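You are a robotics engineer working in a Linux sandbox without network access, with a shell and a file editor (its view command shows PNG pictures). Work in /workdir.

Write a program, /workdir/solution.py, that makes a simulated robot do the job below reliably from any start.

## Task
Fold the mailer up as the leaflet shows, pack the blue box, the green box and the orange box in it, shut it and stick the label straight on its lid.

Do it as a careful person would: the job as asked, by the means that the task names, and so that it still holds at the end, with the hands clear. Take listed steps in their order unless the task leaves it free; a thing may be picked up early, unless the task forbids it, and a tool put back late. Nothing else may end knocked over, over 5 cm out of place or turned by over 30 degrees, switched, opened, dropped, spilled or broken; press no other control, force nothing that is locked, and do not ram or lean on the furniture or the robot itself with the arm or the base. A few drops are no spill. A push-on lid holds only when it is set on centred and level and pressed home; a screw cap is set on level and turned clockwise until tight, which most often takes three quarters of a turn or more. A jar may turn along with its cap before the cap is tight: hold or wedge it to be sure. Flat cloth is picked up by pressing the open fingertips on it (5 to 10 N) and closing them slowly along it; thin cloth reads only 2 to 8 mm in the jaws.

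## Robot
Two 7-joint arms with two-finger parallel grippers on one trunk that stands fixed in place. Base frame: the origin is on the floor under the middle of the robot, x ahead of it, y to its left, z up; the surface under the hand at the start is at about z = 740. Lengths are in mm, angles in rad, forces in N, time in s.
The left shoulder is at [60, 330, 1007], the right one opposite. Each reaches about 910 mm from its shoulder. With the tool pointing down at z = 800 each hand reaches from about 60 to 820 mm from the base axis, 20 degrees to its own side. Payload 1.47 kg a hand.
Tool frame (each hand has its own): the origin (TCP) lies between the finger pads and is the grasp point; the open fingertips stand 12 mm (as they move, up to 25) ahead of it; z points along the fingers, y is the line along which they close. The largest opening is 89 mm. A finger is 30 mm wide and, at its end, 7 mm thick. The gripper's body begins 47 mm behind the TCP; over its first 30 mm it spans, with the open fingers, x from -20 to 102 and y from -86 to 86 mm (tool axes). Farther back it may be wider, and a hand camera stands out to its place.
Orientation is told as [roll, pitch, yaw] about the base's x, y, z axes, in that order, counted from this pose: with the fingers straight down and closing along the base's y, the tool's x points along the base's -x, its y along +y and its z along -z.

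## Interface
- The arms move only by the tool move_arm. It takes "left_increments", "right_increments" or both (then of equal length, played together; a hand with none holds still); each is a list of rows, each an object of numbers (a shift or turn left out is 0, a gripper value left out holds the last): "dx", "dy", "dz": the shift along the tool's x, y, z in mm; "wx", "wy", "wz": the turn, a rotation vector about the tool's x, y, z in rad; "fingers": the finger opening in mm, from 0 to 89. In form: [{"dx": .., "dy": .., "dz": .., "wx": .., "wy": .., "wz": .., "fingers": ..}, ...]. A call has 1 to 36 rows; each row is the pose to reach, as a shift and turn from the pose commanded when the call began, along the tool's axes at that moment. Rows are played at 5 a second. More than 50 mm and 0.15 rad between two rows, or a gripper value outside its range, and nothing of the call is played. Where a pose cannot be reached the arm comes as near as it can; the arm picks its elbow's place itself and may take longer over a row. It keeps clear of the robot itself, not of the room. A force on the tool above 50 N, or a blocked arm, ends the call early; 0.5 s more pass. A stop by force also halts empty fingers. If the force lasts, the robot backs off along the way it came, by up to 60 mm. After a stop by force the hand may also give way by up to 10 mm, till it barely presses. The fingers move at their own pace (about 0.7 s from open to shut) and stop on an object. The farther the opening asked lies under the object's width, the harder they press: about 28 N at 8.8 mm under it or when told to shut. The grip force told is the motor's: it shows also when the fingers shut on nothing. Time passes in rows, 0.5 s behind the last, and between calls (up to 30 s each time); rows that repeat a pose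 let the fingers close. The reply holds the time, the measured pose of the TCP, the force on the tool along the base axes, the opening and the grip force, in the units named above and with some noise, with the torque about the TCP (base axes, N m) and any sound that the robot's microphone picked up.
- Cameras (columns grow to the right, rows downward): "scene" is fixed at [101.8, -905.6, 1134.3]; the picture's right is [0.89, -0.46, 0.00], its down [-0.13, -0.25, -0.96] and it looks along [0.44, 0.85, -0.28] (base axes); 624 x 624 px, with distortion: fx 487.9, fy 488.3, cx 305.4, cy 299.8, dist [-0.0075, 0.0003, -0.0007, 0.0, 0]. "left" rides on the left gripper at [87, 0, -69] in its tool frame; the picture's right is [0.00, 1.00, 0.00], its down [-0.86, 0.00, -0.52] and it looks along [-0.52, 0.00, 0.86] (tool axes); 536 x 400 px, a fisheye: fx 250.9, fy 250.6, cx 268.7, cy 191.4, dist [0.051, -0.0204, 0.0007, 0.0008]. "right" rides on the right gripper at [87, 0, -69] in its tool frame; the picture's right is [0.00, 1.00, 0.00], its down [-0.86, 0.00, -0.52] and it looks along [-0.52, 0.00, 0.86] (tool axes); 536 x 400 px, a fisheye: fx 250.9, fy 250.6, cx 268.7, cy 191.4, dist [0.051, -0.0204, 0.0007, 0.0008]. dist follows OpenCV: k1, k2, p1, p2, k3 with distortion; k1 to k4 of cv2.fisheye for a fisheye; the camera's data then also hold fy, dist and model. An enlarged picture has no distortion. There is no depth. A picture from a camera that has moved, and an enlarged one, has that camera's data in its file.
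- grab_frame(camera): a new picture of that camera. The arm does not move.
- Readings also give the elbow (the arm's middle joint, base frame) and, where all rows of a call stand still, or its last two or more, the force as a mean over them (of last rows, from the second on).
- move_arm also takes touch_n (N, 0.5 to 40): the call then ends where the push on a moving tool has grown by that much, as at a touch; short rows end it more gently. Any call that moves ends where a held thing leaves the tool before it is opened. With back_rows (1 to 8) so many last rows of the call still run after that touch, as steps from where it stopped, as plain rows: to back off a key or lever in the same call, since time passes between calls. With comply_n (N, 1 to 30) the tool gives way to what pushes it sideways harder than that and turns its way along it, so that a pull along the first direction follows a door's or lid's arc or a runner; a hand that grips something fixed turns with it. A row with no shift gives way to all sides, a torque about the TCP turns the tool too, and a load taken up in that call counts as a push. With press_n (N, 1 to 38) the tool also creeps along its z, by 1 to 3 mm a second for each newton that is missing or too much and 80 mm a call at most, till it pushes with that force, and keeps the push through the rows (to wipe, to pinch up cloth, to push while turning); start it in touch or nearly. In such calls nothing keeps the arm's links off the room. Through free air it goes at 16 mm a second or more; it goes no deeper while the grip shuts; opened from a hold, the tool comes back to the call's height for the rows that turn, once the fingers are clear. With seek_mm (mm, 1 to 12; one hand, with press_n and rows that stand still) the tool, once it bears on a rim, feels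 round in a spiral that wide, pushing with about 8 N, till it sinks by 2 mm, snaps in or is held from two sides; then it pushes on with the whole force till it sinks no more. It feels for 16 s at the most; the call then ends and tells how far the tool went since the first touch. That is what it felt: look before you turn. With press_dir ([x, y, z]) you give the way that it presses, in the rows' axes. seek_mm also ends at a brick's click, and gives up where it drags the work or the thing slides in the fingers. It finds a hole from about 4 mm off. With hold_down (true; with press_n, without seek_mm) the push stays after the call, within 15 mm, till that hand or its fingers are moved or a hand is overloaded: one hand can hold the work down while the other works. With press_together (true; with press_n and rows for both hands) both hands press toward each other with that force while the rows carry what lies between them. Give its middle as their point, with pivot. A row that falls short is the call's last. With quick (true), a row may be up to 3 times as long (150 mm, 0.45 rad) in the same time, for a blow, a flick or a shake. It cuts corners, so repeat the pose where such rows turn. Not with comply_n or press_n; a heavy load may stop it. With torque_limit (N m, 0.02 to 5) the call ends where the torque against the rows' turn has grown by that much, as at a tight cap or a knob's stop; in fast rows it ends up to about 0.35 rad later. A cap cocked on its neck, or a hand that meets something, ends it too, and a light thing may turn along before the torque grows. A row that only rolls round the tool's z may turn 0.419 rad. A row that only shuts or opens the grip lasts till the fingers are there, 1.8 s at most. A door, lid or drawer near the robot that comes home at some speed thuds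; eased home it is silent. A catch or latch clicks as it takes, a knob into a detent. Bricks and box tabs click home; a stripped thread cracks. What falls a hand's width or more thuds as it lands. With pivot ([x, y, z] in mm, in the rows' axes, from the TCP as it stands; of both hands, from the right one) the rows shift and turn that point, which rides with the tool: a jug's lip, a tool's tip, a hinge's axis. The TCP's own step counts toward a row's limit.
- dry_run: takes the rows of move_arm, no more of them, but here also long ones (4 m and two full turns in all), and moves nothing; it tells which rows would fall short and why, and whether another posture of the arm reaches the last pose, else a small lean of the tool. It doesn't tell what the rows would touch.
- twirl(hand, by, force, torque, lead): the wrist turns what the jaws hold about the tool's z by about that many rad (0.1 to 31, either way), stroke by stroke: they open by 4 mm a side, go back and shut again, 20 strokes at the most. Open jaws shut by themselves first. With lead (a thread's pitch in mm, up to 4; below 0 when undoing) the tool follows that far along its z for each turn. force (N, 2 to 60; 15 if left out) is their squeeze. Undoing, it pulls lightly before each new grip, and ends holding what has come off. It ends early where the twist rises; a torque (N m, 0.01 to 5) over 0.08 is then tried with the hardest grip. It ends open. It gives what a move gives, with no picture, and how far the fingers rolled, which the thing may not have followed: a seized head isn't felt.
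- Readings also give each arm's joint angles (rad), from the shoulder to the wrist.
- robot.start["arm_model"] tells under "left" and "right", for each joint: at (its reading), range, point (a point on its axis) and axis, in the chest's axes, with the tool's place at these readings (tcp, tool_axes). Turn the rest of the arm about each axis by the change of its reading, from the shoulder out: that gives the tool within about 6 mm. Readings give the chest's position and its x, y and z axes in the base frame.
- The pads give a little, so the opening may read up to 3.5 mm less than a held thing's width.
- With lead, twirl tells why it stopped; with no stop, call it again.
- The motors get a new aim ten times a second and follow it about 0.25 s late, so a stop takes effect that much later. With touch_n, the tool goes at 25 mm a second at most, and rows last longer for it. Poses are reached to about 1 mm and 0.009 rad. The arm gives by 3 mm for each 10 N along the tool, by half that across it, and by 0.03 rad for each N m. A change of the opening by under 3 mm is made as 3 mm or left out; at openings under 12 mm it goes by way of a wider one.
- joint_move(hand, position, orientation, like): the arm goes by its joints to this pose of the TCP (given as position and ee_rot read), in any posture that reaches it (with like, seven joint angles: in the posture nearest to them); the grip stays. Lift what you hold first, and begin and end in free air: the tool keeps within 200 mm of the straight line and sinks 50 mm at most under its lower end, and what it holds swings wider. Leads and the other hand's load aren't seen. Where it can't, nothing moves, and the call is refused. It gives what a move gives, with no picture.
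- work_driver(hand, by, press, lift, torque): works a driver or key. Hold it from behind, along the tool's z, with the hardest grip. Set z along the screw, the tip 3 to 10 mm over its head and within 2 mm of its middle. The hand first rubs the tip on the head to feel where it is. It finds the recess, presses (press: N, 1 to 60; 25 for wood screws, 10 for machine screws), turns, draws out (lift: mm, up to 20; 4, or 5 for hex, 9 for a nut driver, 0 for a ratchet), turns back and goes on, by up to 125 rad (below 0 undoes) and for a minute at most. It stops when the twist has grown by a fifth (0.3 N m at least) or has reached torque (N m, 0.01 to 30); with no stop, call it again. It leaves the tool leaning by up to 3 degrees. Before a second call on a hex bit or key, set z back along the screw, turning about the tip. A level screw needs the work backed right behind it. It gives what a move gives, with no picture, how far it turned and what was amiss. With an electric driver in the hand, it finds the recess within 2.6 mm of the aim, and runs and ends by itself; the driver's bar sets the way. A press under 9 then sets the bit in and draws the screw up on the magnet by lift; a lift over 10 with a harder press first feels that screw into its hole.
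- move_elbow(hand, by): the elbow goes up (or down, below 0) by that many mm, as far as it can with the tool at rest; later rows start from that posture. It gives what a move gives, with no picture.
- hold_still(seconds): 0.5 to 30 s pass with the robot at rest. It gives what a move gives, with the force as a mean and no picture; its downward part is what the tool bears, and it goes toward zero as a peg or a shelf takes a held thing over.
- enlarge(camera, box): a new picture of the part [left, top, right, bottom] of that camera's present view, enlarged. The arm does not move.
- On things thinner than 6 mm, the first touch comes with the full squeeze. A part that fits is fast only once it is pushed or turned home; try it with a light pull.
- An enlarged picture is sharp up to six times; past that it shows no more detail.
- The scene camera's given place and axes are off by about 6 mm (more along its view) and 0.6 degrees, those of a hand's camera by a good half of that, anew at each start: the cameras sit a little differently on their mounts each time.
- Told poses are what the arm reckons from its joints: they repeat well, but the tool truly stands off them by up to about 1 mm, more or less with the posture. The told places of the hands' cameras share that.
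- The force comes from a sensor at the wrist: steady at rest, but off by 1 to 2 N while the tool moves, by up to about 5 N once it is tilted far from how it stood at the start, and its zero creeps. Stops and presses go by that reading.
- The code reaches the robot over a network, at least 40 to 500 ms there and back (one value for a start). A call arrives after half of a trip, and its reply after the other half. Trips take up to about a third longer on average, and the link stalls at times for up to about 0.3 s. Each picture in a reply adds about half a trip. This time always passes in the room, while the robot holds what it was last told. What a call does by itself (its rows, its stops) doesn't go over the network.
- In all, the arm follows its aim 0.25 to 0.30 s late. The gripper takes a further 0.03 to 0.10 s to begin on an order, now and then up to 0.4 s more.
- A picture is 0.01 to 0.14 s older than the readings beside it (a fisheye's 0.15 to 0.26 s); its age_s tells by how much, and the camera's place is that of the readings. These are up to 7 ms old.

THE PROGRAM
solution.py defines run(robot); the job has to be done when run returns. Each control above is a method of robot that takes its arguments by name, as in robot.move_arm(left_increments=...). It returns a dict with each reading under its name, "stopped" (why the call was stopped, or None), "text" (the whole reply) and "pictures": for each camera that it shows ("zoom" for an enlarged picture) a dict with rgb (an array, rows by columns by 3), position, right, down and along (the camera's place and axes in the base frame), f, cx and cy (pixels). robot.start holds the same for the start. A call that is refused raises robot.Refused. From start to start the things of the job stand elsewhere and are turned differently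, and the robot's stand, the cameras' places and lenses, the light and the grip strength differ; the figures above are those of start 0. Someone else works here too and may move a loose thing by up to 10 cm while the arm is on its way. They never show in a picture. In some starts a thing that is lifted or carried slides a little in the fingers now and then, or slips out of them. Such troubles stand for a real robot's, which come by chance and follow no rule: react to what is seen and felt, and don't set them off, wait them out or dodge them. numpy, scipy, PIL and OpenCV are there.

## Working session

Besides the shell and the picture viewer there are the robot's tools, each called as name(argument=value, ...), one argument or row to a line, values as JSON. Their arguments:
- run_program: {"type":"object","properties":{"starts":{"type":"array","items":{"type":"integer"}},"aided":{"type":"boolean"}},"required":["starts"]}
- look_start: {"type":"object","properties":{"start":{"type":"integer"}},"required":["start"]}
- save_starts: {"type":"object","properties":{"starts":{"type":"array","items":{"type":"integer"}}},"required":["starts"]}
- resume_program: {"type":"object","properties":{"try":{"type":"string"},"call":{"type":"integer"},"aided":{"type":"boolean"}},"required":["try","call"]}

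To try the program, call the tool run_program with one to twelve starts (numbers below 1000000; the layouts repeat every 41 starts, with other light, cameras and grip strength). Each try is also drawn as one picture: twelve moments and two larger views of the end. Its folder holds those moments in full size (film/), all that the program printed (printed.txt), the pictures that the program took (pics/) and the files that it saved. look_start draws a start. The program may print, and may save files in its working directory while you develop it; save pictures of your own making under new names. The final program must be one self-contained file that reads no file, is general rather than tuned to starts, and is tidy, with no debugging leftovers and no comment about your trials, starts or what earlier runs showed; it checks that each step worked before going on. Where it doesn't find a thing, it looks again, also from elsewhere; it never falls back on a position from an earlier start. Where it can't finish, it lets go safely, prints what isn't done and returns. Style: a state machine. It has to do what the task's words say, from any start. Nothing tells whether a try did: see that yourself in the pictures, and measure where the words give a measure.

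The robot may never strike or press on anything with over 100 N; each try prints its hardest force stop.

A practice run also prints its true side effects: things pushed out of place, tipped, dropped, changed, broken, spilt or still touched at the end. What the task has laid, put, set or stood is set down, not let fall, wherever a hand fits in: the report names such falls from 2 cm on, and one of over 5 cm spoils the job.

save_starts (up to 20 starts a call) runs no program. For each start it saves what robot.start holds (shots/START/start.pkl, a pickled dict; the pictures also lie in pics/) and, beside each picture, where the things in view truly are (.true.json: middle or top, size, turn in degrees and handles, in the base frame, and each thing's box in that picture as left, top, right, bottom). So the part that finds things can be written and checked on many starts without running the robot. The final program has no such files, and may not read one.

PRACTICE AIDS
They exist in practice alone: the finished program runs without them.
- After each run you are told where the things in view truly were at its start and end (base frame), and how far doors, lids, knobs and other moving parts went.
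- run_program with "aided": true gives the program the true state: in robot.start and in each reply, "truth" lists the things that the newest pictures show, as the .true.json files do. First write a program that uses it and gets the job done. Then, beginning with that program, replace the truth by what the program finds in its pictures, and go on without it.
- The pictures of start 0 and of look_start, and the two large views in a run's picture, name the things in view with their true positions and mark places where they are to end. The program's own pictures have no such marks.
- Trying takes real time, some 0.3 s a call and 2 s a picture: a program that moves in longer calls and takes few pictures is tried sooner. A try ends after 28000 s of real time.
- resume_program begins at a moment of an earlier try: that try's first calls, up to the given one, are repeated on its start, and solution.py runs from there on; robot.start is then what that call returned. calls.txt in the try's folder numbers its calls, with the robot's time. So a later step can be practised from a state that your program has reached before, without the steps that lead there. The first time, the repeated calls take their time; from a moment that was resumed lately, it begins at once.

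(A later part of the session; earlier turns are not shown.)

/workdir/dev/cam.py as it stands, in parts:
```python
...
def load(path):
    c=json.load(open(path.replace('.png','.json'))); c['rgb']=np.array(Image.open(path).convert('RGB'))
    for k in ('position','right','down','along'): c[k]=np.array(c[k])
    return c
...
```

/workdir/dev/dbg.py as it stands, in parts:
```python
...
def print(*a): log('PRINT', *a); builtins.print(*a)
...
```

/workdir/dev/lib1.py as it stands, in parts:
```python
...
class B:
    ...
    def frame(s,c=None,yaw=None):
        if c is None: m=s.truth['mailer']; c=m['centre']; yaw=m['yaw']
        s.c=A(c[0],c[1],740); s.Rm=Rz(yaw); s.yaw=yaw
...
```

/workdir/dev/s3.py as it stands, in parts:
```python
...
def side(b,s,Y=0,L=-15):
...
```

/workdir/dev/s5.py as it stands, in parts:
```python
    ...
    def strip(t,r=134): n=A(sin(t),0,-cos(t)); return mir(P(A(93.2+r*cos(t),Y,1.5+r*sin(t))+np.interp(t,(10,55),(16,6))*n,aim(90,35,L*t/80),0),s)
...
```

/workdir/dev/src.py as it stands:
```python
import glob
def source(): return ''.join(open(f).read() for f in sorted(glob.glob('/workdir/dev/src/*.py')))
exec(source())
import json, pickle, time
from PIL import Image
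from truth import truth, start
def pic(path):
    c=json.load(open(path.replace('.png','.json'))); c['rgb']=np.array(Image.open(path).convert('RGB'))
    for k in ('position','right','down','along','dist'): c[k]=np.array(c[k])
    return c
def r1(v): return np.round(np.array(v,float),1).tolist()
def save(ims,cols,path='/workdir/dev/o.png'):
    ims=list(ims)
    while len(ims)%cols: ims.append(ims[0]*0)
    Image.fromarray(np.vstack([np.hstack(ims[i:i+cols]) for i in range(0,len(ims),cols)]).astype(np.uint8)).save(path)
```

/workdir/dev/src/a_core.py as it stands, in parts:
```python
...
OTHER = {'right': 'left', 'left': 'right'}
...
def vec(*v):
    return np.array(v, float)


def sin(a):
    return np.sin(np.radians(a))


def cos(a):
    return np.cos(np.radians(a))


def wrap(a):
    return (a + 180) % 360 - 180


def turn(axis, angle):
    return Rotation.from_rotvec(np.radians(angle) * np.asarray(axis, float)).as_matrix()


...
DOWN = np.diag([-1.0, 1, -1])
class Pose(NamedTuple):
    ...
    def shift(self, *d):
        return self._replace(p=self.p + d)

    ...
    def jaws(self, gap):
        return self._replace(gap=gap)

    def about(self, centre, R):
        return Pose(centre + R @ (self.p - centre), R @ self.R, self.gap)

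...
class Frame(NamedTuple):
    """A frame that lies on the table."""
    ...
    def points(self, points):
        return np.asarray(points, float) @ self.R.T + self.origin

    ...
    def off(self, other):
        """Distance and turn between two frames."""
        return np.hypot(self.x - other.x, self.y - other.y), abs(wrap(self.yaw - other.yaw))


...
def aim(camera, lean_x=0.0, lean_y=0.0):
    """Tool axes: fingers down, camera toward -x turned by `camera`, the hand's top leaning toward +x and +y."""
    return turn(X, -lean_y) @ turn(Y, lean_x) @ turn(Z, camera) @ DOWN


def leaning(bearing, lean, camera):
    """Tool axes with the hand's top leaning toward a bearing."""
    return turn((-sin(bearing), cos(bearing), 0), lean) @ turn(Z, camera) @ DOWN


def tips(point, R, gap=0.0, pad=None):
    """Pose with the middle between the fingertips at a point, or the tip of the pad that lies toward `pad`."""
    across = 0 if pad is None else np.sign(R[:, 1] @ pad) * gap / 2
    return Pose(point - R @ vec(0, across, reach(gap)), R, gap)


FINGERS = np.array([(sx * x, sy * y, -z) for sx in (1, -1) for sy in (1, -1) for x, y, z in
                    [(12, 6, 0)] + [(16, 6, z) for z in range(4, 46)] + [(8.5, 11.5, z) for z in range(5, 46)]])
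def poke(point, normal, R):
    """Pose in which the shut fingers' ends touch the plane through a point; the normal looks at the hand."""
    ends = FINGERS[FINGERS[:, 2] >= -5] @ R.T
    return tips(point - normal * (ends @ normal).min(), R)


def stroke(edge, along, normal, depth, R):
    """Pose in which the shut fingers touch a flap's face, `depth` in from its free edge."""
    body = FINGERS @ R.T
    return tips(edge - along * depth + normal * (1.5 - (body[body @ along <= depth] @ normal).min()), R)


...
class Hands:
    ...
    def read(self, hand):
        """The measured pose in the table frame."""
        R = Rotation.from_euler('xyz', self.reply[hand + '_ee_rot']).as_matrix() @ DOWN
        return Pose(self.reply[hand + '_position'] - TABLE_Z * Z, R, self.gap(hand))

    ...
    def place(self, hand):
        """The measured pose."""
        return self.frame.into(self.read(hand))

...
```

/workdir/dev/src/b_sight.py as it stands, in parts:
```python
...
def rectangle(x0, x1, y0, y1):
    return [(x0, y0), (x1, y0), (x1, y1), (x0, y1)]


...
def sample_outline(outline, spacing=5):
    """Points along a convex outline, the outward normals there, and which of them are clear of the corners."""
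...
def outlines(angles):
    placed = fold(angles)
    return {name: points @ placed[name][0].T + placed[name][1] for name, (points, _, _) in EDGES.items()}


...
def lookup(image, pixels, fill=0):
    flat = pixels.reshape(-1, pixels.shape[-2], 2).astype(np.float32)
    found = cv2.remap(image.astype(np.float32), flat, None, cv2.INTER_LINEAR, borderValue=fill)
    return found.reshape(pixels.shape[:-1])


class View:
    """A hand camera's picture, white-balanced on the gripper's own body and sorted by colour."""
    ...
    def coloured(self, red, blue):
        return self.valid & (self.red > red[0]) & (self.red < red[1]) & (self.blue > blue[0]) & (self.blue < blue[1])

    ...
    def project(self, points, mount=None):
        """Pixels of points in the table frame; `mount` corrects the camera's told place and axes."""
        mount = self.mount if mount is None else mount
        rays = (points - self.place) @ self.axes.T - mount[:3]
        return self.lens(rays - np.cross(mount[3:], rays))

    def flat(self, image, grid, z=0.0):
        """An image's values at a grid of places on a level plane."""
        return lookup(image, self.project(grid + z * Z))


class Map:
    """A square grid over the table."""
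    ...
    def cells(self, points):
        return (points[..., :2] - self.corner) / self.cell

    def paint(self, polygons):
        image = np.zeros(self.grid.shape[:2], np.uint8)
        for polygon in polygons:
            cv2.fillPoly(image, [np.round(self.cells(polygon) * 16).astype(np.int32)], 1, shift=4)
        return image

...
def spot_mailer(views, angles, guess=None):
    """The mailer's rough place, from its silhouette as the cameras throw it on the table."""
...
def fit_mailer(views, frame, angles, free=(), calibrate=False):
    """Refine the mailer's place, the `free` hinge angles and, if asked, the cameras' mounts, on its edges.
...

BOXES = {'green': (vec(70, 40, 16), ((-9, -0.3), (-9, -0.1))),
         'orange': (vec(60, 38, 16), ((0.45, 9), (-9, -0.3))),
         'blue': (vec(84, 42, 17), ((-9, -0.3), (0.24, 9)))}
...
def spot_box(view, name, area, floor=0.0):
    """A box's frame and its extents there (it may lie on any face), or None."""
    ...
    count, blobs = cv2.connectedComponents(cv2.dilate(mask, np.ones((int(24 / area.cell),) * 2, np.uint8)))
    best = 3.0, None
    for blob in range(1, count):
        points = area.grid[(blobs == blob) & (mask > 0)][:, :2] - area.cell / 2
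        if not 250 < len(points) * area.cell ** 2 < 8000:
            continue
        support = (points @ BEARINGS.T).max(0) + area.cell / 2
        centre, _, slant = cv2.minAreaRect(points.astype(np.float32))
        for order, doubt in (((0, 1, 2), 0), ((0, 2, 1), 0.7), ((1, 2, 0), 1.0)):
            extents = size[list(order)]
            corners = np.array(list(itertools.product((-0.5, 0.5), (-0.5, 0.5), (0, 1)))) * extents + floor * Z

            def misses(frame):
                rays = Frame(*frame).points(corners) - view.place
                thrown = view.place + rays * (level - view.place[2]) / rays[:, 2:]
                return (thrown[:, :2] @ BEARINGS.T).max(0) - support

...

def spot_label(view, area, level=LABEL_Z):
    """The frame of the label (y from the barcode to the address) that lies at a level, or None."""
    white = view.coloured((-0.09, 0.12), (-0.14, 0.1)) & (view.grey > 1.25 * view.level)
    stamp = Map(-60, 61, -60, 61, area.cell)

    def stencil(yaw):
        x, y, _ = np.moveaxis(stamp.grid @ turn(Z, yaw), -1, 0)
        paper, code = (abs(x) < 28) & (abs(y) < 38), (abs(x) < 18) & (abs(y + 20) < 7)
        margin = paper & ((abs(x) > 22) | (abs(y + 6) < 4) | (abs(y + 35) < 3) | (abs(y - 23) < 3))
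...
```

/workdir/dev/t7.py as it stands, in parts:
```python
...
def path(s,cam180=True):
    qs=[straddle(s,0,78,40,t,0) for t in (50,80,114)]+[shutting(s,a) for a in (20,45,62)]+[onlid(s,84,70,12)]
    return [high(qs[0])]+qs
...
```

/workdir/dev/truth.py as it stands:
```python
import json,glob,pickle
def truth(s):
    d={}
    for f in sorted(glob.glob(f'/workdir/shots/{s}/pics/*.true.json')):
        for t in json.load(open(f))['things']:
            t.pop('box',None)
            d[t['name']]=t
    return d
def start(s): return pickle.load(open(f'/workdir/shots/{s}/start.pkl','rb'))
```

```bash
cd /workdir/dev; python - <<'E'
import re
p='src/b_sight.py'; s=open(p).read()
s=s.replace("((0.45, 9), (-9, -0.3))","((0.34, 9), (-9, -0.3))")
s=s.replace("for order, doubt in (((0, 1, 2), 0), ((0, 2, 1), 0.7), ((1, 2, 0), 1.0)):","for order, doubt in (((0, 1, 2), 0), ((0, 2, 1), 1.0)):")
s=s.rstrip('\n')+'''


def footprint(frame, x0, x1, y0, y1):
    return frame.points([(*corner, 0) for corner in rectangle(x0, x1, y0, y1)])


def box_footprint(frame, extents, margin=0):
    x, y = extents[:2] / 2 + margin
    return footprint(frame, -x, x, -y, y)


ROOM = Map(100, 1000, -700, 700, 5)


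def distances(blocked):
    """For each cell of ROOM, how far the nearest blocked cell is."""
    return ROOM.cell * cv2.distanceTransform((blocked == 0).astype(np.uint8), cv2.DIST_L2, 5)


def obstacles(views, loose, label):
    """Cells of ROOM that hold something other than bare table and the `loose` footprints.

    Near the robot the pictures show what lies below the table's edge, so there only the trunk and the feeder count.
    """
    bare, seen = (sum(view.flat(getattr(view, kind), ROOM.grid) for view in views) for kind in ('table', 'valid'))
    known = cv2.dilate(ROOM.paint(loose), np.ones((5, 5), np.uint8))
    blocked = (bare <= 0.34 * seen) & (known == 0) & (ROOM.grid[..., 0] > 380)
    blocked = cv2.morphologyEx(blocked.astype(np.uint8), cv2.MORPH_OPEN, np.ones((2, 2), np.uint8))
    return blocked | ROOM.paint([footprint(label, -38, 38, -38, 115)]) | (ROOM.grid[..., 0] < 180)
'''
open(p,'w').write(s)
E
cat > v5.py <<'E'
from src import *
ims=[]; keep={}
for s in (1,5,7,13,17,20,24,31):
    fs=sorted(glob.glob(f'../runs/057_start{s}/pics/*.png')); fs=[f for f in fs if 'scene' not in f]
    M={h:np.zeros(6) for h in OTHER}; t=truth(s)
    V=[View(pic(f),h,89,M[h]) for f in fs for h in ['left' if 'left' in f else 'right']]
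    t0=time.time(); sc,f=spot_mailer(V,{}); f,_,n=fit_mailer(V,f,{},calibrate=True); t1=time.time()
    print(s,round(sc,2),[ (r1(g.off(f)),k) for v in V for g,_,k in [fit_mailer([v],f,{})]],round(t1-t0,1))
    area=Map(200,850,-600,600,2); t0=time.time()
    L=[spot_label(v,area) for v in V[1:5]]; tl=Frame(*t['label']['centre'][:2],t['label']['yaw'])
    print('  label',[l and r1(l.off(tl)) for l in L],round(time.time()-t0,1))
    loose=[f.points(o) for o in outlines({}).values()]
    for b in BOXES:
        t0=time.time(); B=[spot_box(v,b,area) for v in V]; tb=Frame(*t[b+' box']['centre'][:2],t[b+' box']['yaw'])
        print('  ',b,[x and (round(x[0].off(tb)[0],1),round(abs(wrap(2*(x[0].yaw-tb.yaw)))/2),int(x[1][2])) for x in B],round(time.time()-t0,1)); loose.append(box_footprint(tb,BOXES[b][0]))
    ob=obstacles(V,loose,tl); keep[s]=ob
    im=np.stack([ob*255,ROOM.paint(loose)*200,ob*0],-1); ims.append(im.transpose(1,0,2)[::-1,::-1])
save(ims,4); pickle.dump(keep,open('ob.pkl','wb'))
E
python v5.py | sed 's/np.float64//g'
```

```text
1 0.97 [([0.7, 0.0], 284), ([0.5, 0.1], 281), ([0.4, 0.1], 190), ([0.8, 0.0], 288), ([0.6, 0.0], 272), ([0.4, 0.0], 198), ([0.8, 0.0], 297), ([1.0, 0.0], 270)] 1.8
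  label [[0.7, 0.2], [2.7, 0.1], None, None] 4.1
   green [((2.7), 0, 16), ((1.2), 1, 16), ((1.2), 1, 16), ((1.6), 0, 16), ((2.4), 1, 16), ((1.4), 1, 16), ((1.4), 2, 16), None] 0.4
   orange [((2.2), 0, 16), None, None, ((1.8), 1, 16), None, ((1.9), 1, 16), None, ((2.6), 1, 16)] 0.3
   blue [((2.8), 0, 17), None, None, None, None, None, None, None] 0.3
5 0.95 [([0.4, 0.1], 244), ([0.5, 0.0], 249), ([0.6, 0.0], 240), ([0.3, 0.1], 275), ([0.5, 0.0], 265), ([1.1, 0.0], 239), ([0.2, 0.0], 244), ([0.8, 0.0], 255)] 2.3
  label [[1.5, 0.6], None, None, None] 4.0
   green [((2.9), 2, 16), ((3.4), 0, 16), None, ((3.7), 2, 16), None, ((1.9), 3, 16), None, None] 0.3
   orange [None, None, None, None, None, None, None, None] 0.4
   blue [((2.7), 0, 17), ((2.0), 0, 17), None, ((2.0), 1, 17), None, None, None, None] 0.4
7 0.93 [([0.9, 0.0], 196), ([0.3, 0.0], 295), ([0.4, 0.0], 226), ([0.6, 0.0], 248), ([0.8, 0.0], 283), ([0.2, 0.0], 216), ([1.0, 0.1], 278), ([0.4, 0.0], 288)] 2.2
  label [[1.4, 0.3], [0.6, 0.6], [1.1, 0.3], [1.7, 0.4]] 4.2
   green [((1.5), 1, 16), ((1.5), 2, 16), ((0.2), 1, 16), ((0.9), 1, 16), ((1.8), 1, 16), ((1.7), 1, 16), None, None] 0.4
   orange [None, None, None, None, None, ((1.1), 2, 16), None, None] 0.5
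   blue [((2.2), 1, 17), None, None, ((0.0), 1, 17), None, None, None, None] 0.5
13 0.96 [([0.7, 0.1], 196), ([0.2, 0.0], 234), ([0.3, 0.0], 276), ([0.4, 0.0], 262), ([0.5, 0.0], 308), ([0.4, 0.1], 225), ([0.5, 0.0], 272), ([0.5, 0.0], 297)] 2.5
  label [[1.3, 0.1], None, [0.4, 0.0], [0.7, 0.2]] 4.1
   green [((2.8), 0, 16), ((4.0), 0, 16), ((2.8), 1, 16), ((2.7), 1, 16), ((3.7), 1, 16), ((2.5), 0, 16), None, None] 0.5
   orange [((2.4), 2, 16), None, None, None, None, ((2.2), 0, 16), None, None] 0.5
   blue [None, None, None, None, None, None, None, None] 0.5
17 0.96 [([0.8, 0.0], 239), ([0.1, 0.0], 245), ([0.2, 0.1], 115), ([0.7, 0.0], 241), ([0.6, 0.1], 240), ([0.4, 0.0], 148), ([0.6, 0.0], 263), ([0.6, 0.0], 254)] 1.8
  label [[0.7, 0.3], [0.4, 0.1], None, None] 3.4
   green [((2.8), 0, 16), ((1.7), 1, 16), ((1.2), 1, 16), ((0.6), 0, 16), ((2.7), 0, 16), ((1.8), 1, 16), ((1.5), 0, 16), ((1.2), 1, 16)] 0.3
   orange [((2.3), 1, 16), None, None, None, None, ((1.2), 2, 16), None, None] 0.4
   blue [((2.9), 0, 17), None, ((1.4), 1, 17), None, None, None, None, ((2.2), 0, 17)] 0.4
20 0.94 [([0.2, 0.0], 253), ([0.1, 0.0], 285), ([0.2, 0.0], 197), ([0.6, 0.1], 251), ([0.5, 0.0], 280), ([0.9, 0.1], 195), ([0.2, 0.0], 278), ([0.8, 0.1], 276)] 2.1
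  label [None, [1.2, 0.0], None, None] 4.0
   green [((1.4), 2, 16), ((0.7), 1, 16), ((0.9), 2, 16), ((0.7), 0, 16), ((0.5), 0, 16), None, None, None] 0.4
   orange [None, None, None, None, None, None, None, None] 0.4
   blue [((0.2), 1, 17), None, None, ((0.6), 0, 17), None, None, None, ((0.7), 0, 17)] 0.4
24 0.92 [([0.6, 0.0], 266), ([0.5, 0.1], 264), ([0.9, 0.1], 183), ([0.5, 0.0], 274), ([0.5, 0.0], 289), ([0.6, 0.0], 191), ([0.5, 0.0], 276), ([0.6, 0.1], 286)] 2.1
  label [[0.9, 0.3], [1.4, 0.3], None, None] 3.8
   green [((1.9), 0, 16), ((0.4), 0, 16), ((1.9), 0, 16), None, None, None, None, None] 0.3
   orange [None, None, None, None, None, None, None, None] 0.4
   blue [None, None, None, ((1.5), 0, 17), None, None, None, None] 0.5
31 0.92 [([0.7, 0.1], 259), ([0.4, 0.0], 305), ([0.4, 0.0], 227), ([0.8, 0.0], 280), ([1.6, 0.0], 279), ([0.4, 0.0], 202), ([1.3, 0.0], 278), ([0.7, 0.0], 308)] 2.4
  label [None, [0.6, 0.0], None, [2.0, 0.2]] 3.7
   green [((1.8), 1, 16), ((1.4), 2, 16), ((0.7), 3, 16), None, None, ((2.1), 2, 16), None, None] 0.3
   orange [((1.1), 1, 16), None, None, ((1.8), 1, 16), None, ((1.6), 0, 16), None, ((1.5), 1, 16)] 0.6
   blue [None, None, None, None, None, None, None, ((1.9), 1, 17)] 0.4
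```

View /workdir/dev/o.png

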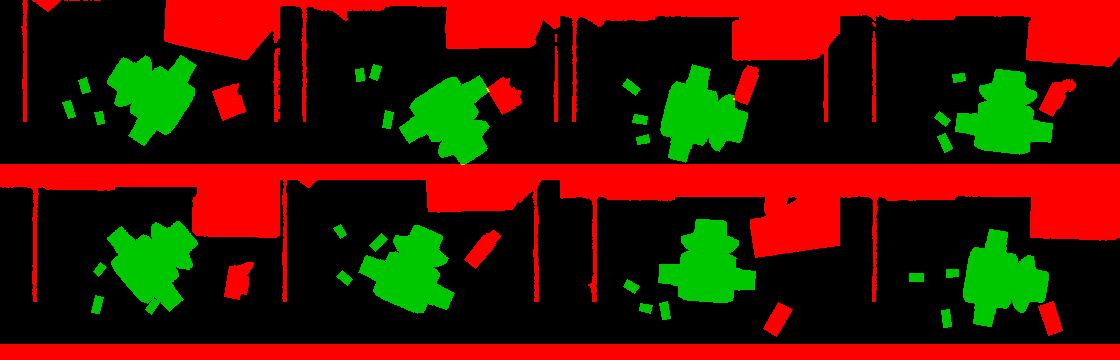

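```bash
cd /workdir/dev; cat > v6.py <<'E'
from src import *
ims=[]
for b in ('orange','blue','green'):
  row=[[],[],[]]
  for s,i in ((1,5),(5,5),(5,0),(7,0),(13,5),(13,3),(20,0),(20,5),(24,5),(24,0),(31,5)):
    fs=sorted(glob.glob(f'../runs/057_start{s}/pics/*.png')); fs=[f for f in fs if 'scene' not in f]; f=fs[i]; t=truth(s)
    p=pic(f); v=View(p,'left',89,np.zeros(6)); c=t[b+' box']['centre']; a=Map(c[0]-60,c[0]+60,c[1]-60,c[1]+60,1)
    row[0].append(np.stack([v.flat(p['rgb'][...,k],a.grid,12) for k in range(3)],-1))
    row[1].append(np.stack([v.flat(v.coloured(*BOXES[b][1]),a.grid,12)*255,v.flat(v.table,a.grid,12)*120,v.flat(v.card,a.grid,12)*255],-1))
    R,B=v.flat(v.red,a.grid,12),v.flat(v.blue,a.grid,12)
    print(b,s,i,'table',np.round([np.median(v.red[v.table]),np.median(v.blue[v.table])],2),'red',np.round(np.percentile(R,[3,97]),2),'blue',np.round(np.percentile(B,[3,97]),2))
  ims+=row[0]+row[1]
save(ims,11)
E
python v6.py
```

```text
orange 1 5 table [-0.12  0.02] red [-0.17  0.49] blue [-0.35  0.03]
orange 5 5 table [-0.12  0.  ] red [-0.3   0.54] blue [-0.4  0. ]
orange 5 0 table [-0.14  0.01] red [-0.32  0.56] blue [-0.42  0.02]
orange 7 0 table [-0.12  0.01] red [-0.14  0.5 ] blue [-0.32  0.02]
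orange 13 5 table [-0.12  0.  ] red [-0.16  0.55] blue [-0.44  0.01]
orange 13 3 table [-0.13  0.03] red [-0.18  0.59] blue [-0.47  0.05]
orange 20 0 table [-0.11  0.  ] red [-0.15  0.57] blue [-0.45 -0.  ]
orange 20 5 table [-0.09  0.03] red [-0.01  0.  ] blue [-0.  0.]
orange 24 5 table [-0.09 -0.03] red [-0.1   0.21] blue [-0.35 -0.01]
orange 24 0 table [-0.1  -0.01] red [-0.1   0.25] blue [-0.34  0.  ]
orange 31 5 table [-0.11 -0.01] red [-0.16  0.55] blue [-0.43  0.  ]
blue 1 5 table [-0.12  0.02] red [-0.38  0.02] blue [-0.04  0.32]
blue 5 5 table [-0.12  0.  ] red [-0.31  0.  ] blue [-0.01  0.29]
blue 5 0 table [-0.14  0.01] red [-0.38  0.  ] blue [-0.01  0.34]
blue 7 0 table [-0.12  0.01] red [-0.5   0.01] blue [-0.01  0.39]
blue 13 5 table [-0.12  0.  ] red [-0.33  0.01] blue [-0.01  0.29]
blue 13 3 table [-0.13  0.03] red [-0.25  0.  ] blue [0.   0.18]
blue 20 0 table [-0.11  0.  ] red [-0.46 -0.01] blue [-0.02  0.35]
blue 20 5 table [-0.09  0.03] red [-0.37  0.01] blue [-0.01  0.3 ]
blue 24 5 table [-0.09 -0.03] red [-0.3  0. ] blue [-0.03  0.25]
blue 24 0 table [-0.1  -0.01] red [-0.33  0.  ] blue [-0.02  0.29]
blue 31 5 table [-0.11 -0.01] red [-0.31  0.  ] blue [-0.02  0.29]
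green 1 5 table [-0.12  0.02] red [-0.57 -0.02] blue [-0.28  0.01]
green 5 5 table [-0.12  0.  ] red [-0.57  0.43] blue [-0.33  0.01]
green 5 0 table [-0.14  0.01] red [-0.61  0.47] blue [-0.34  0.02]
green 7 0 table [-0.12  0.01] red [-0.6   0.01] blue [-0.3   0.02]
green 13 5 table [-0.12  0.  ] red [-0.48 -0.01] blue [-0.25  0.01]
green 13 3 table [-0.13  0.03] red [-0.59  0.  ] blue [-0.27  0.04]
green 20 0 table [-0.11  0.  ] red [-0.58 -0.01] blue [-0.3  0. ]
green 20 5 table [-0.09  0.03] red [-0.46  0.07] blue [-0.25  0.  ]
green 24 5 table [-0.09 -0.03] red [-0.41  0.06] blue [-0.26 -0.02]
green 24 0 table [-0.1  -0.01] red [-0.46 -0.  ] blue [-0.26  0.  ]
green 31 5 table [-0.11 -0.01] red [-0.55  0.05] blue [-0.3 -0. ]
```

View /workdir/dev/o.png

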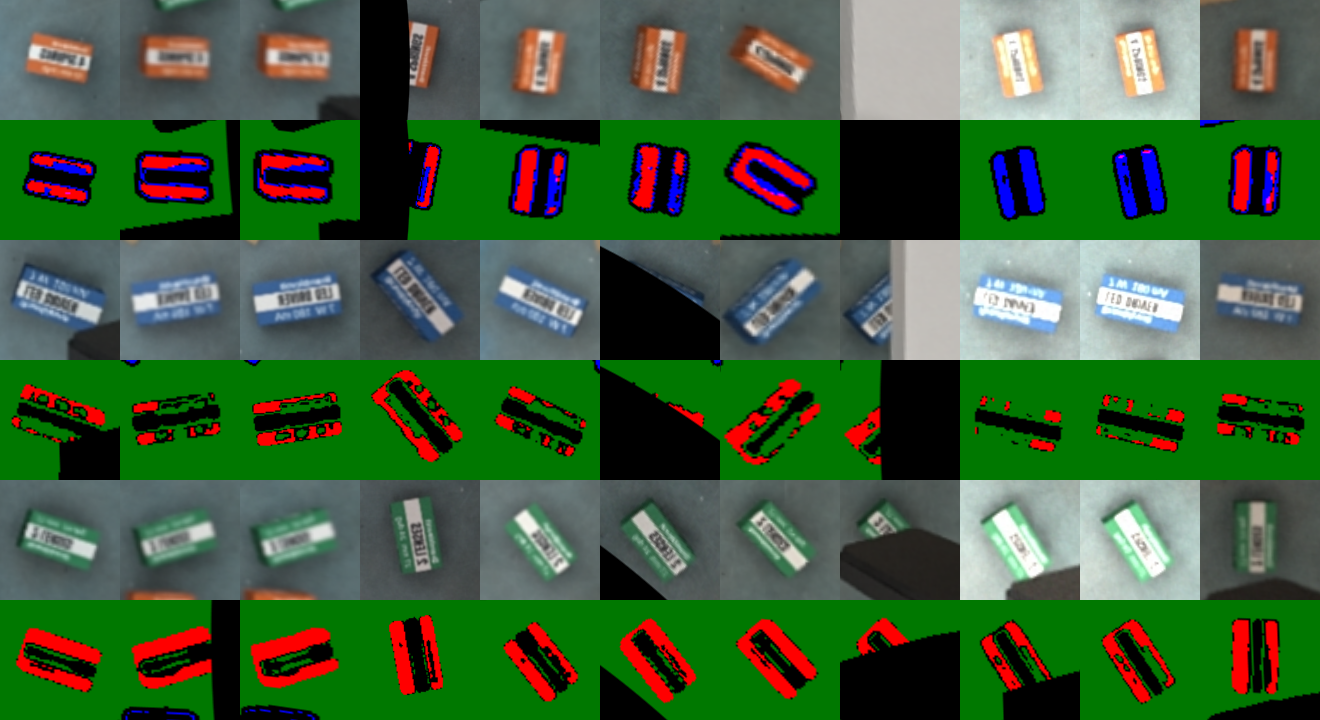

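```bash
cd /workdir/dev; python - <<'E'
p='src/b_sight.py'; s=open(p).read()
a=s.index("BOXES = {"); b=s.index("def spot_label")
s=s[:a]+'''BOXES = {'green': (vec(70, 40, 16), (-0.6, -0.8)),
         'orange': (vec(60, 38, 16), (1.0, 0.0)),
         'blue': (vec(84, 42, 17), (-0.5, 0.87))}
LABEL_Z = 60.0
BEARINGS = np.array([(cos(a), sin(a)) for a in range(0, 360, 15)])


def patches(image, area):
    """The places of each box-sized patch that stands out of an image at some level."""
    for level in (0.12, 0.19, 0.27, 0.36):
        mask = cv2.morphologyEx((image > level).astype(np.uint8), cv2.MORPH_OPEN, np.ones((2, 2), np.uint8))
        for bridge in (24, 16):
            joined = cv2.dilate(mask, np.ones((int(bridge / area.cell),) * 2, np.uint8))
            _, blobs, stats, _ = cv2.connectedComponentsWithStats(joined)
            for blob in np.flatnonzero((stats[:, 4] * area.cell ** 2 > 2500) & (stats[:, 4] * area.cell ** 2 < 12000)):
                points = area.grid[(blobs == blob) & (mask > 0)][:, :2] - area.cell / 2
                if len(points) * area.cell ** 2 > 500:
                    yield points


def spot_box(view, name, area, floor=0.0):
    """How well a box shows (lower is better), its frame and its extents there: it may lie on a long side."""
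    size, hue = BOXES[name]
    level, best = floor + 12, (np.inf, None, None)
    band = np.array([(x, y, floor + size[2]) for x in range(-24, 25, 4) for y in (-4, 0, 4)])
    for points in patches(view.flat(view.valid * (hue[0] * view.red + hue[1] * view.blue), area.grid, level), area):
        support = (points @ BEARINGS.T).max(0) + area.cell / 2
        centre, sides, slant = cv2.minAreaRect(points.astype(np.float32))
        for extents in (size, size[[0, 2, 1]]):
            corners = np.array(list(itertools.product((-0.5, 0.5), (-0.5, 0.5), (0, 1)))) * extents + floor * Z

            def misses(state):
                rays = Frame(*state[:3]).points(corners) - view.place
                thrown = view.place + rays * (level - view.place[2]) / rays[:, 2:]
                return np.r_[(thrown[:, :2] @ BEARINGS.T).max(0) + state[3] - support, 2.5 * state[3]]

            fit = least_squares(misses, (*centre, slant + 90 * (sides[1] > sides[0]), 0), max_nfev=10)
            frame = Frame(*fit.x[:3])
            white = np.median(lookup(np.hypot(view.red, view.blue), view.project(frame.points(band)))) < 0.15
            error = np.sqrt(np.mean(fit.fun ** 2)) + (0 if white and extents is size else 1.5)
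            if error < best[0]:
                best = error, frame, extents
    return best


'''+s[b:]
open(p,'w').write(s)
E
cat > v7.py <<'E'
from src import *
import sys
area=Map(200,850,-300,600,2); T=0;N=0
for s in (1,5,7,13,17,20,24,31):
    fs=sorted(glob.glob(f'../runs/057_start{s}/pics/*.png')); fs=[f for f in fs if 'scene' not in f]
    M={h:np.zeros(6) for h in OTHER}; t=truth(s)
    V=[View(pic(f),h,89,M[h]) for f in fs for h in ['left' if 'left' in f else 'right']]
    for b in BOXES:
        t0=time.time(); B=[spot_box(v,b,area) for v in V]; tb=Frame(*t[b+' box']['centre'][:2],t[b+' box']['yaw']); T+=time.time()-t0;N+=8
        print(s,b[0],' '.join('%.1f:%.0f/%.0f%s'%(e,f.off(tb)[0],abs(wrap(2*(f.yaw-tb.yaw)))/2,'S' if x[2]>20 else '') if e<3.5 else '-' for e,f,x in B))
print(T/N)
E
python v7.py
```

```text
1 g 0.9:1/1 0.8:7/1 0.8:5/1 0.7:6/0 0.8:6/2 0.9:1/2 0.9:0/2 -
1 o 0.5:2/2 0.6:6/1 0.8:4/1 0.5:6/1 0.8:6/1 0.5:1/0 - 0.5:3/1
1 b 0.7:1/0 0.7:7/1 0.9:6/1 - - - - -
5 g 0.6:3/2 1.0:5/1 - 0.8:7/1 - 1.9:4/3 - -
5 o 0.6:4/1 2.4:7/1 - 0.7:8/0 - 0.8:4/1 - -
5 b 0.6:3/1 0.6:5/0 0.6:5/1 0.7:6/2 0.6:2/2 0.6:4/1 - -
7 g 0.4:6/1 0.8:3/2 0.9:3/1 0.6:2/2 0.9:3/0 0.4:4/1 - -
7 o - 0.9:3/0 1.0:3/0 - 0.9:2/1 0.6:6/1 - 1.9:10/2
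7 b 0.5:4/1 1.0:3/0 0.7:3/0 0.9:3/1 - - - -
13 g 0.9:4/1 0.6:4/0 0.8:4/1 0.7:3/1 0.7:13/1 0.9:3/0 - -
13 o 0.8:4/1 0.6:6/0 - 0.6:1/2 - 0.6:2/1 2.2:3/1 0.6:2/2
13 b - - 0.9:2/1 - - 0.7:2/1 - -
17 g 0.7:9/0 0.7:5/0 0.8:5/0 0.8:8/0 0.8:6/0 0.7:7/1 0.6:6/1 0.8:4/1
17 o 0.9:7/0 2.5:4/0 - 0.7:5/0 0.7:10/1 0.7:5/0 2.2:6/0 0.7:8/1
17 b 0.7:8/0 0.8:4/1 0.7:3/1 - 1.4:9/1 0.6:6/1 - 0.7:8/1
20 g 0.8:1/2 0.9:3/1 0.9:3/1 0.8:4/0 1.0:2/1 - - -
20 o 1.1:5/3 2.5:3/2 - 1.0:3/2 - - - -
20 b 1.1:4/0 - - 0.9:3/1 - - 1.0:6/1 0.9:1/0
24 g 0.9:3/0 0.8:10/1 0.7:10/1 - - 3.0:5/3 - -
24 o 0.5:2/2 0.9:7/1 0.8:8/2 - 1.6:8/4 0.6:3/2 - -
24 b 0.7:4/1 0.7:4/1 0.9:6/0 0.6:0/0 - 0.7:5/1 - 0.8:4/1
31 g 0.7:4/2 0.7:8/2 1.2:7/2 - - 0.6:5/2 - -
31 o 0.6:1/1 0.7:6/3 - 0.5:4/1 0.8:7/3 0.7:3/1 0.7:6/2 0.6:1/1
31 b 3.3:12/0 0.7:4/0 0.7:5/1 - - 0.6:1/0 - 0.6:3/0
0.09788631275296211
```

```bash
cd /workdir/dev; cat > src/c_plan.py <<'E'


# ---------------------------------------------------------------- poses at the mailer, told for its right side

class Flap(NamedTuple):
    """A flap that lies flat: a point of its hinge, the bearing of its free edge, its length, the camera's turn."""
    hinge: tuple
    bearing: float
    length: float
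    camera: float

    @property
    def out(self):
        return vec(cos(self.bearing), sin(self.bearing), 0)

    def along(self, angle):
        return self.out * cos(angle) + Z * sin(angle)

    def under(self, angle):
        return self.out * sin(angle) - Z * cos(angle)

    def hooked(self, angle, lean, bite):
        """An open finger's pad bears on the free edge."""
        return tips(vec(*self.hinge, 0) + self.along(angle) * (self.length - bite),
                    leaning(self.bearing, lean, self.camera), 70, self.out)

    def pushed(self, angle, lean):
        """The shut fingers bear on the underside."""
        R, low = leaning(self.bearing, lean, self.camera), self.lowest
        edge = vec(*self.hinge, 1.5) + self.along(angle) * self.length + 1.5 * self.under(angle)
        depth = np.interp(angle, (low, low + 30), (14, 21))
        if angle + lean < 90:
            return tips(edge + depth * R[:, 2] + self.along(-lean) * np.interp(angle + lean, (45, 75), (8.5, 11.5)), R)
        return poke(edge - self.along(angle) * depth, self.under(angle), R)

    @property
    def lowest(self):
        """The angle from which shut fingers get under the edge."""
        return np.degrees(np.arcsin(19 / self.length))

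    @property
    def handle(self):
        """The fingers hold the flap upright."""
        return tips(vec(*self.hinge, self.length - 23.5), aim(self.camera))


class Fold(NamedTuple):
    """How a flat flap is folded: card springs back, so it is bent far past the angle at which it is to rest."""
    flap: Flap
    bite: float
    leans: tuple
    bend: float
    dwell: float
    rest: float
    held_at: tuple
    holds: tuple


FOLDS = {'front': Fold(Flap((40, -51.5), -90, 71, 180), 10, (20, 8), 144, 8, 86, (-30, 30), ((135, 0), (90, 0), (180, 270))),
         'tuck': Fold(Flap((30, 222.1), 90, 64, 180), 10, (8,), 120, 0, 59, (-40, 160), ((225, 0), (225, 90), (270, 180))),
         'back ear': Fold(Flap((90, 81), 0, 47.5, 90), 6, (26,), 170, 2, 90, (-20, 20), ((180, 0), (180, 270)))}
BACK_HINGE, LID_HINGE, TUCK_HINGE = vec(0, 51.5, 1.5), vec(0, 51.5, 72.4), vec(0, 51.5, 172.1)


def front_grip(angle):
    return tips(vec(40, -51.5 - 46 * cos(angle), 1.5 + 46 * sin(angle)), aim(180, 15, angle - 90))


def round_front_ear(angle, clear=1.5):
    """Upright shut fingers behind the ear of the standing front wall."""
    normal, R = vec(sin(angle), -cos(angle), 0), aim(90)
    return tips(vec(90 + 34 * cos(angle), -51.5 + 34 * sin(angle), 32) + normal * (clear - (FINGERS @ R.T @ normal).min()), R)


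def tuck_grip(back):
    """The upright tuck flap as a handle for the lid and the back wall, which stand at an angle."""
    return FOLDS['tuck'].flap.handle.shift(0, 170.6 * (cos(back) - 1), 170.6 * sin(back))


def back_ear_grip(back):
    return tips(vec(90, 29, 26), aim(90, 0, -26)).about(BACK_HINGE, turn(X, back - 90))


def under_strip(x, z):
    return tips(vec(x, 12, z), aim(90, 35))


def behind_strip(angle):
    """Shut fingers raise the straight side strip."""
    point = vec(93.2 + 134 * cos(angle), 12, 1.5 + 134 * sin(angle))
    return tips(point + np.interp(angle, (10, 55), (16, 6)) * vec(sin(angle), 0, -cos(angle)), aim(90, 35, -26 * angle / 80))


def on_inner_wall(angle):
    """Shut fingers bend the inner wall over the top of the upright outer wall."""
    normal = vec(cos(angle), 0, sin(angle))
    point = vec(93.2 - 6.7 * sin(angle / 2) - 48 * sin(angle), 12, 72.6 + 6.7 * cos(angle / 2) + 48 * cos(angle))
    return poke(point + 1.5 * normal, normal, aim(90, np.interp(angle, (0, 90), (35, 0)), -26))


def over_side(x, z, outer=97):
    """One pad on the inner wall, the other outside the outer wall."""
    return tips(vec(x, 16, z), aim(90, 0, -26), outer - x, -X)


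def side_grip(y, z, lean):
    return tips(vec(90, y, z), aim(90, 0, -lean))


def behind_tuck(angle):
    along, normal = vec(0, -sin(angle), cos(angle)), vec(0, cos(angle), sin(angle))
    return stroke(TUCK_HINGE + 35 * X + 64 * along, along, normal, 16, aim(90, 10, -np.interp(angle, (30, 150), (0, 42))))


def behind_wing(angle, clear=0):
    along, normal = vec(cos(angle), -sin(angle), 0), vec(sin(angle), cos(angle), 0)
    return stroke(vec(82, 51.5, 125) + 61 * along + clear * normal, along, normal, 18, leaning(-30, 75, -30))


def on_rim(depth):
    return tips(vec(90.5, 22, 74 - depth), aim(90, 55), 30, -X)


def lid_point(angle, distance):
    """A point of the lid's outer face; the upright lid has the angle 0."""
    return LID_HINGE + turn(X, angle) @ vec(0, 1.5, distance)


def behind_lid(point, lean, gap):
    return tips(point, aim(180, 0, lean), gap, Y)


def astride_lid(angle):
    """One pad on the lid, the other on the tuck flap, which is bent in so far that it clears the front wall."""
    on_lid = lid_point(angle, np.interp(angle, (0, 45), (78, 65)))
    on_tuck = LID_HINGE + turn(X, angle) @ (99.7 * Z + turn(X, 114) @ vec(0, 1.5, 40))
    span = on_lid - on_tuck
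    return behind_lid(on_lid, -np.degrees(np.arctan2(span[2], span[1])), np.linalg.norm(span))


def on_lid(angle):
    return poke(lid_point(angle, 86), turn(X, angle) @ Y, aim(180, 0, -8))


# ---------------------------------------------------------------- poses at a box and at the label, in their frames

def box_grip(extents):
    """Across the box's width, near its top, leaning toward the camera so that the hand clears the upright lid."""
    return tips(vec(0, 0, extents[2] - 10), aim(0, -14), extents[1]).jaws(extents[1] - 4)


def label_grip(camera, swing):
    """On the label's overhanging end, from straight ahead or swung round in the plane of the pads."""
    R = turn(X, 70) @ turn(Y, swing) @ turn(Z, camera) @ DOWN
    return tips(vec(0, -26 - 5 * abs(sin(swing)), LABEL_Z + 4), R)


# ---------------------------------------------------------------- room to work

PIVOT = vec(0, 45, 0)
BLANK = list(outlines({}).values())
BLANK_POINTS = np.vstack(BLANK)[::3]


def clearance(room, points):
    return lookup(room, ROOM.cells(np.atleast_2d(points)))


def work_place(room):
    """Where the blank is folded: lid away from the robot, within reach of both hands, with room beside the strips."""
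    hands = sample_outline(rectangle(-350, 350, -95, 55), 15)[0]
    points = np.vstack([BLANK_POINTS, hands[hands[:, 0] > 0], hands * (0.8, 1, 1), (30, 330, 0)])
    places = [Frame(410, y, -90) for y in range(95, 250, 10)]
    return max(places, key=lambda place: min(clearance(room, place.points(points)).min(), 12) - place.y / 200)


def route(start, goal, room):
    """Frames that slide and turn the flat blank to a goal, well clear of everything fixed."""
    def frames(via, swing, shares):
        knots = np.c_[[ends[0], via, via, ends[1]], start.yaw + swing * vec(0, *shares, 1)]
        gone = np.r_[0, np.cumsum(np.linalg.norm(np.diff(knots, axis=0) * (1, 1, 4.5), axis=1) + 1e-3)]
        steps = np.linspace(0, gone[-1], int(gone[-1] / 30) + 2)
        pivots = [Frame(*pivot) for pivot in zip(*(np.interp(steps, gone, column) for column in knots.T))]
        return [Frame(*pivot.points(-PIVOT)[:2], pivot.yaw) for pivot in pivots]

    def cost(path):
        points = np.array([frame.points(BLANK_POINTS) for frame in path])
        near = np.maximum(0, 30 - clearance(room, points).min(1))
        return len(path) + (near ** 2).sum() / 40 + np.maximum(0, points[..., 1].max() - 340) / 10

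    ends = [frame.points(PIVOT)[:2] for frame in (start, goal)]
    short = wrap(goal.yaw - start.yaw)
    vias = [np.mean(ends, 0), *itertools.product(range(440, 561, 60), range(-40, 201, 60))]
    swings = [short] + [short - 360 * np.sign(short)] * (abs(short) > 100)
    return min((frames(via, swing, shares) for via in vias for swing in swings
                for shares in ((0.5, 0.5), (0, 1), (0, 0), (1, 1), (0.2, 0.8))), key=cost)


def swept(path):
    """Distances from all that the blank and the fingers pass over on a route and at its end."""
    start, goal = path[0], path[-1]
    shapes = [frame.points(shape) for frame in path for shape in BLANK]
    shapes += [footprint(start, -75, 75, -165, 330), footprint(goal, -290, 290, -130, 125), footprint(goal, -140, 140, -165, 330)]
    return distances(np.max([ROOM.paint([shape]) for shape in shapes], 0))


def parking_places(used, room, others):
    """Frames at which a box is out of the way and easy to take up again, the roomiest first."""
    def merit(place):
        edge = sample_outline(rectangle(-42, 42, -21, 21), 15)[0]
        way = np.linspace(vec(450, 50, 0), place.origin, 60)[20:]
        return min(clearance(used, place.points(edge)).min() - 15, clearance(room, place.points(edge)).min() - 25,
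                   10 * clearance(room, way).min() - 50, 680 - np.hypot(place.x - 60, abs(place.y) - 330),
                   *[np.hypot((place.x - other.x) * 0.85, place.y - other.y) - 80 for other in others])

    places = [Frame(x, y, 0) for x in range(430, 740, 15) for y in range(-450, 620, 15)]
    return sorted((place for place in places if merit(place) > 0), key=lambda place: np.hypot(place.x - 600, place.y - 300))
E
cat > t13.py <<'E'
from src import *
ims=[]; ob=pickle.load(open('ob.pkl','rb'))
for s in range(40):
    t=truth(s); F=lambda n:Frame(*t[n]['centre'][:2],t[n]['yaw']); m=F('mailer'); S=start(s)
    B={b:F(b+' box') for b in BOXES}
    if s in ob: o=ob[s]
    else:
        V=[View(S['pictures'][h],h,89,np.zeros(6)) for h in OTHER]
        white=sum(v.flat(v.valid&~v.table&~v.card,ROOM.grid) for v in V[:1])>0.5
        o=(cv2.morphologyEx((white&(ROOM.grid[...,0]>540)&(ROOM.grid[...,1]<-60)).astype(np.uint8),cv2.MORPH_OPEN,np.ones((7,7),np.uint8))|ROOM.paint([footprint(F('label'),-38,38,-38,115)])|(ROOM.grid[...,0]<180)|(ROOM.grid[...,0]>880)|(ROOM.grid[...,1]>520))
    room=distances(o); t0=time.time(); g=work_place(room); path=route(m,g,room); used=swept(path); t1=time.time()
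    P=[]
    for b in BOXES:
        if clearance(used,sample_outline(box_footprint(B[b],BOXES[b][0])[:,:2])[0]).min()<12:
            pl=parking_places(used,room,[B[k] for k in B if k!=b]); P.append(pl[0] if pl else None)
            if pl: B[b]=pl[0]
    cl=[clearance(room,f.points(BLANK_POINTS)).min() for f in path]
    print(s,g.y,len(path),round(path[-1].yaw-path[0].yaw),round(cl[0]),round(min(cl)),[p and (p.x,p.y) for p in P],round(t1-t0,1),round(time.time()-t1,1))
    im=np.stack([o*255,(used==0)*90+ROOM.paint([m.points(x) for x in BLANK[:5]])*120,ROOM.paint([box_footprint(B[b],BOXES[b][0]) for b in B])*255],-1)
    ims.append(cv2.resize(im.transpose(1,0,2)[::-1,::-1].astype(np.uint8),None,fx=.65,fy=.65,interpolation=cv2.INTER_AREA))
save(ims,8)
E
python t13.py
```

```text
0 135 7 -15 45 45 [(595, 375), (670, 315), (685, 405)] 0.1 3.5
1 95 12 -57 52 52 [(595, 300), (640, 375), (700, 300)] 0.1 2.9
2 185 7 4 16 16 [(595, 375), (700, 375), (640, 450)] 0.1 3.1
3 95 9 22 40 40 [(595, 315), (685, 285), (640, 390)] 0.1 2.8
4 135 4 -4 31 31 [(595, 375), (670, 315), (685, 405)] 0.0 2.7
5 95 25 147 0 0 [(595, 375), (700, 345)] 0.4 1.9
6 95 7 -7 33 33 [(595, 300), (640, 375), (700, 300)] 0.1 2.2
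7 125 23 105 1 1 [(655, 390), (595, 465), (700, 465)] 0.3 2.6
8 95 11 18 13 13 [(595, 300), (640, 375), (700, 300)] 0.1 2.7
9 95 7 23 104 104 [(595, 300), (640, 375), (700, 300)] 0.1 2.7
10 115 26 162 35 35 [(730, 330), (595, 450)] 0.3 2.0
11 95 17 -97 79 59 [(595, 300), (640, 375), (700, 300)] 0.1 2.9
12 95 4 -3 55 55 [(595, 300), (640, 375), (700, 300)] 0.1 2.9
13 95 9 6 29 29 [(595, 300), (640, 375), (700, 300)] 0.1 3.2
14 95 19 110 53 50 [(595, 315), (685, 285), (640, 390)] 0.4 2.4
15 95 4 16 85 85 [(595, 300), (685, 330)] 0.1 1.9
16 155 19 114 35 32 [(685, 390), (595, 435), (430, -345)] 0.3 2.8
17 95 12 50 16 16 [(610, 315), (700, 285), (595, 405)] 0.1 3.2
18 95 12 -55 11 11 [(595, 420), (490, 435)] 0.1 2.1
19 95 20 111 46 32 [(625, 330), (715, 300), (595, 420)] 0.2 3.2
20 95 6 23 83 83 [(625, 330), (715, 300)] 0.1 2.2
21 95 10 -43 48 48 [(595, 300), (640, 375), (700, 300)] 0.1 3.1
22 95 8 24 77 77 [(610, 315), (700, 285), (595, 405)] 0.1 2.7
23 95 15 -59 0 0 [(625, 360), (700, 300)] 0.1 1.8
24 95 7 4 69 69 [(595, 300), (640, 375), (700, 300)] 0.1 2.7
25 95 24 -143 23 23 [(715, 315), (595, 435)] 0.3 1.9
26 95 30 177 6 6 [(655, 315), (595, 390), (700, 390)] 0.3 2.3
27 115 6 6 6 6 [(595, 330), (685, 300), (640, 405)] 0.0 1.8
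28 95 11 -45 28 28 [(610, 330), (700, 300), (655, 405)] 0.1 2.3
29 105 18 95 19 19 [(610, 300), (595, 390), (685, 360)] 0.1 2.5
30 95 16 90 19 19 [(610, 360), (700, 315), (565, 435)] 0.1 2.9
31 95 18 100 11 11 [(595, 315), (685, 285), (640, 390)] 0.1 2.8
32 95 8 -27 52 52 [(595, 360), (700, 360), (640, 285)] 0.1 2.5
33 95 12 -43 6 6 [(595, 300), (640, 375), (700, 300)] 0.1 2.3
34 95 10 11 20 20 [(595, 345), (670, 285), (685, 375)] 0.1 2.7
35 95 8 5 56 56 [(595, 300), (640, 375), (700, 300)] 0.1 2.8
36 95 28 -135 0 0 [(595, 315), (685, 345), (595, 405)] 0.4 3.5
37 95 4 14 4 4 [(610, 315), (700, 285), (595, 405)] 0.1 3.6
38 95 9 -40 30 30 [(595, 300), (640, 375), (700, 300)] 0.1 3.2
39 95 9 -25 0 0 [(595, 300), (640, 375), (700, 300)] 0.1 3.0
```

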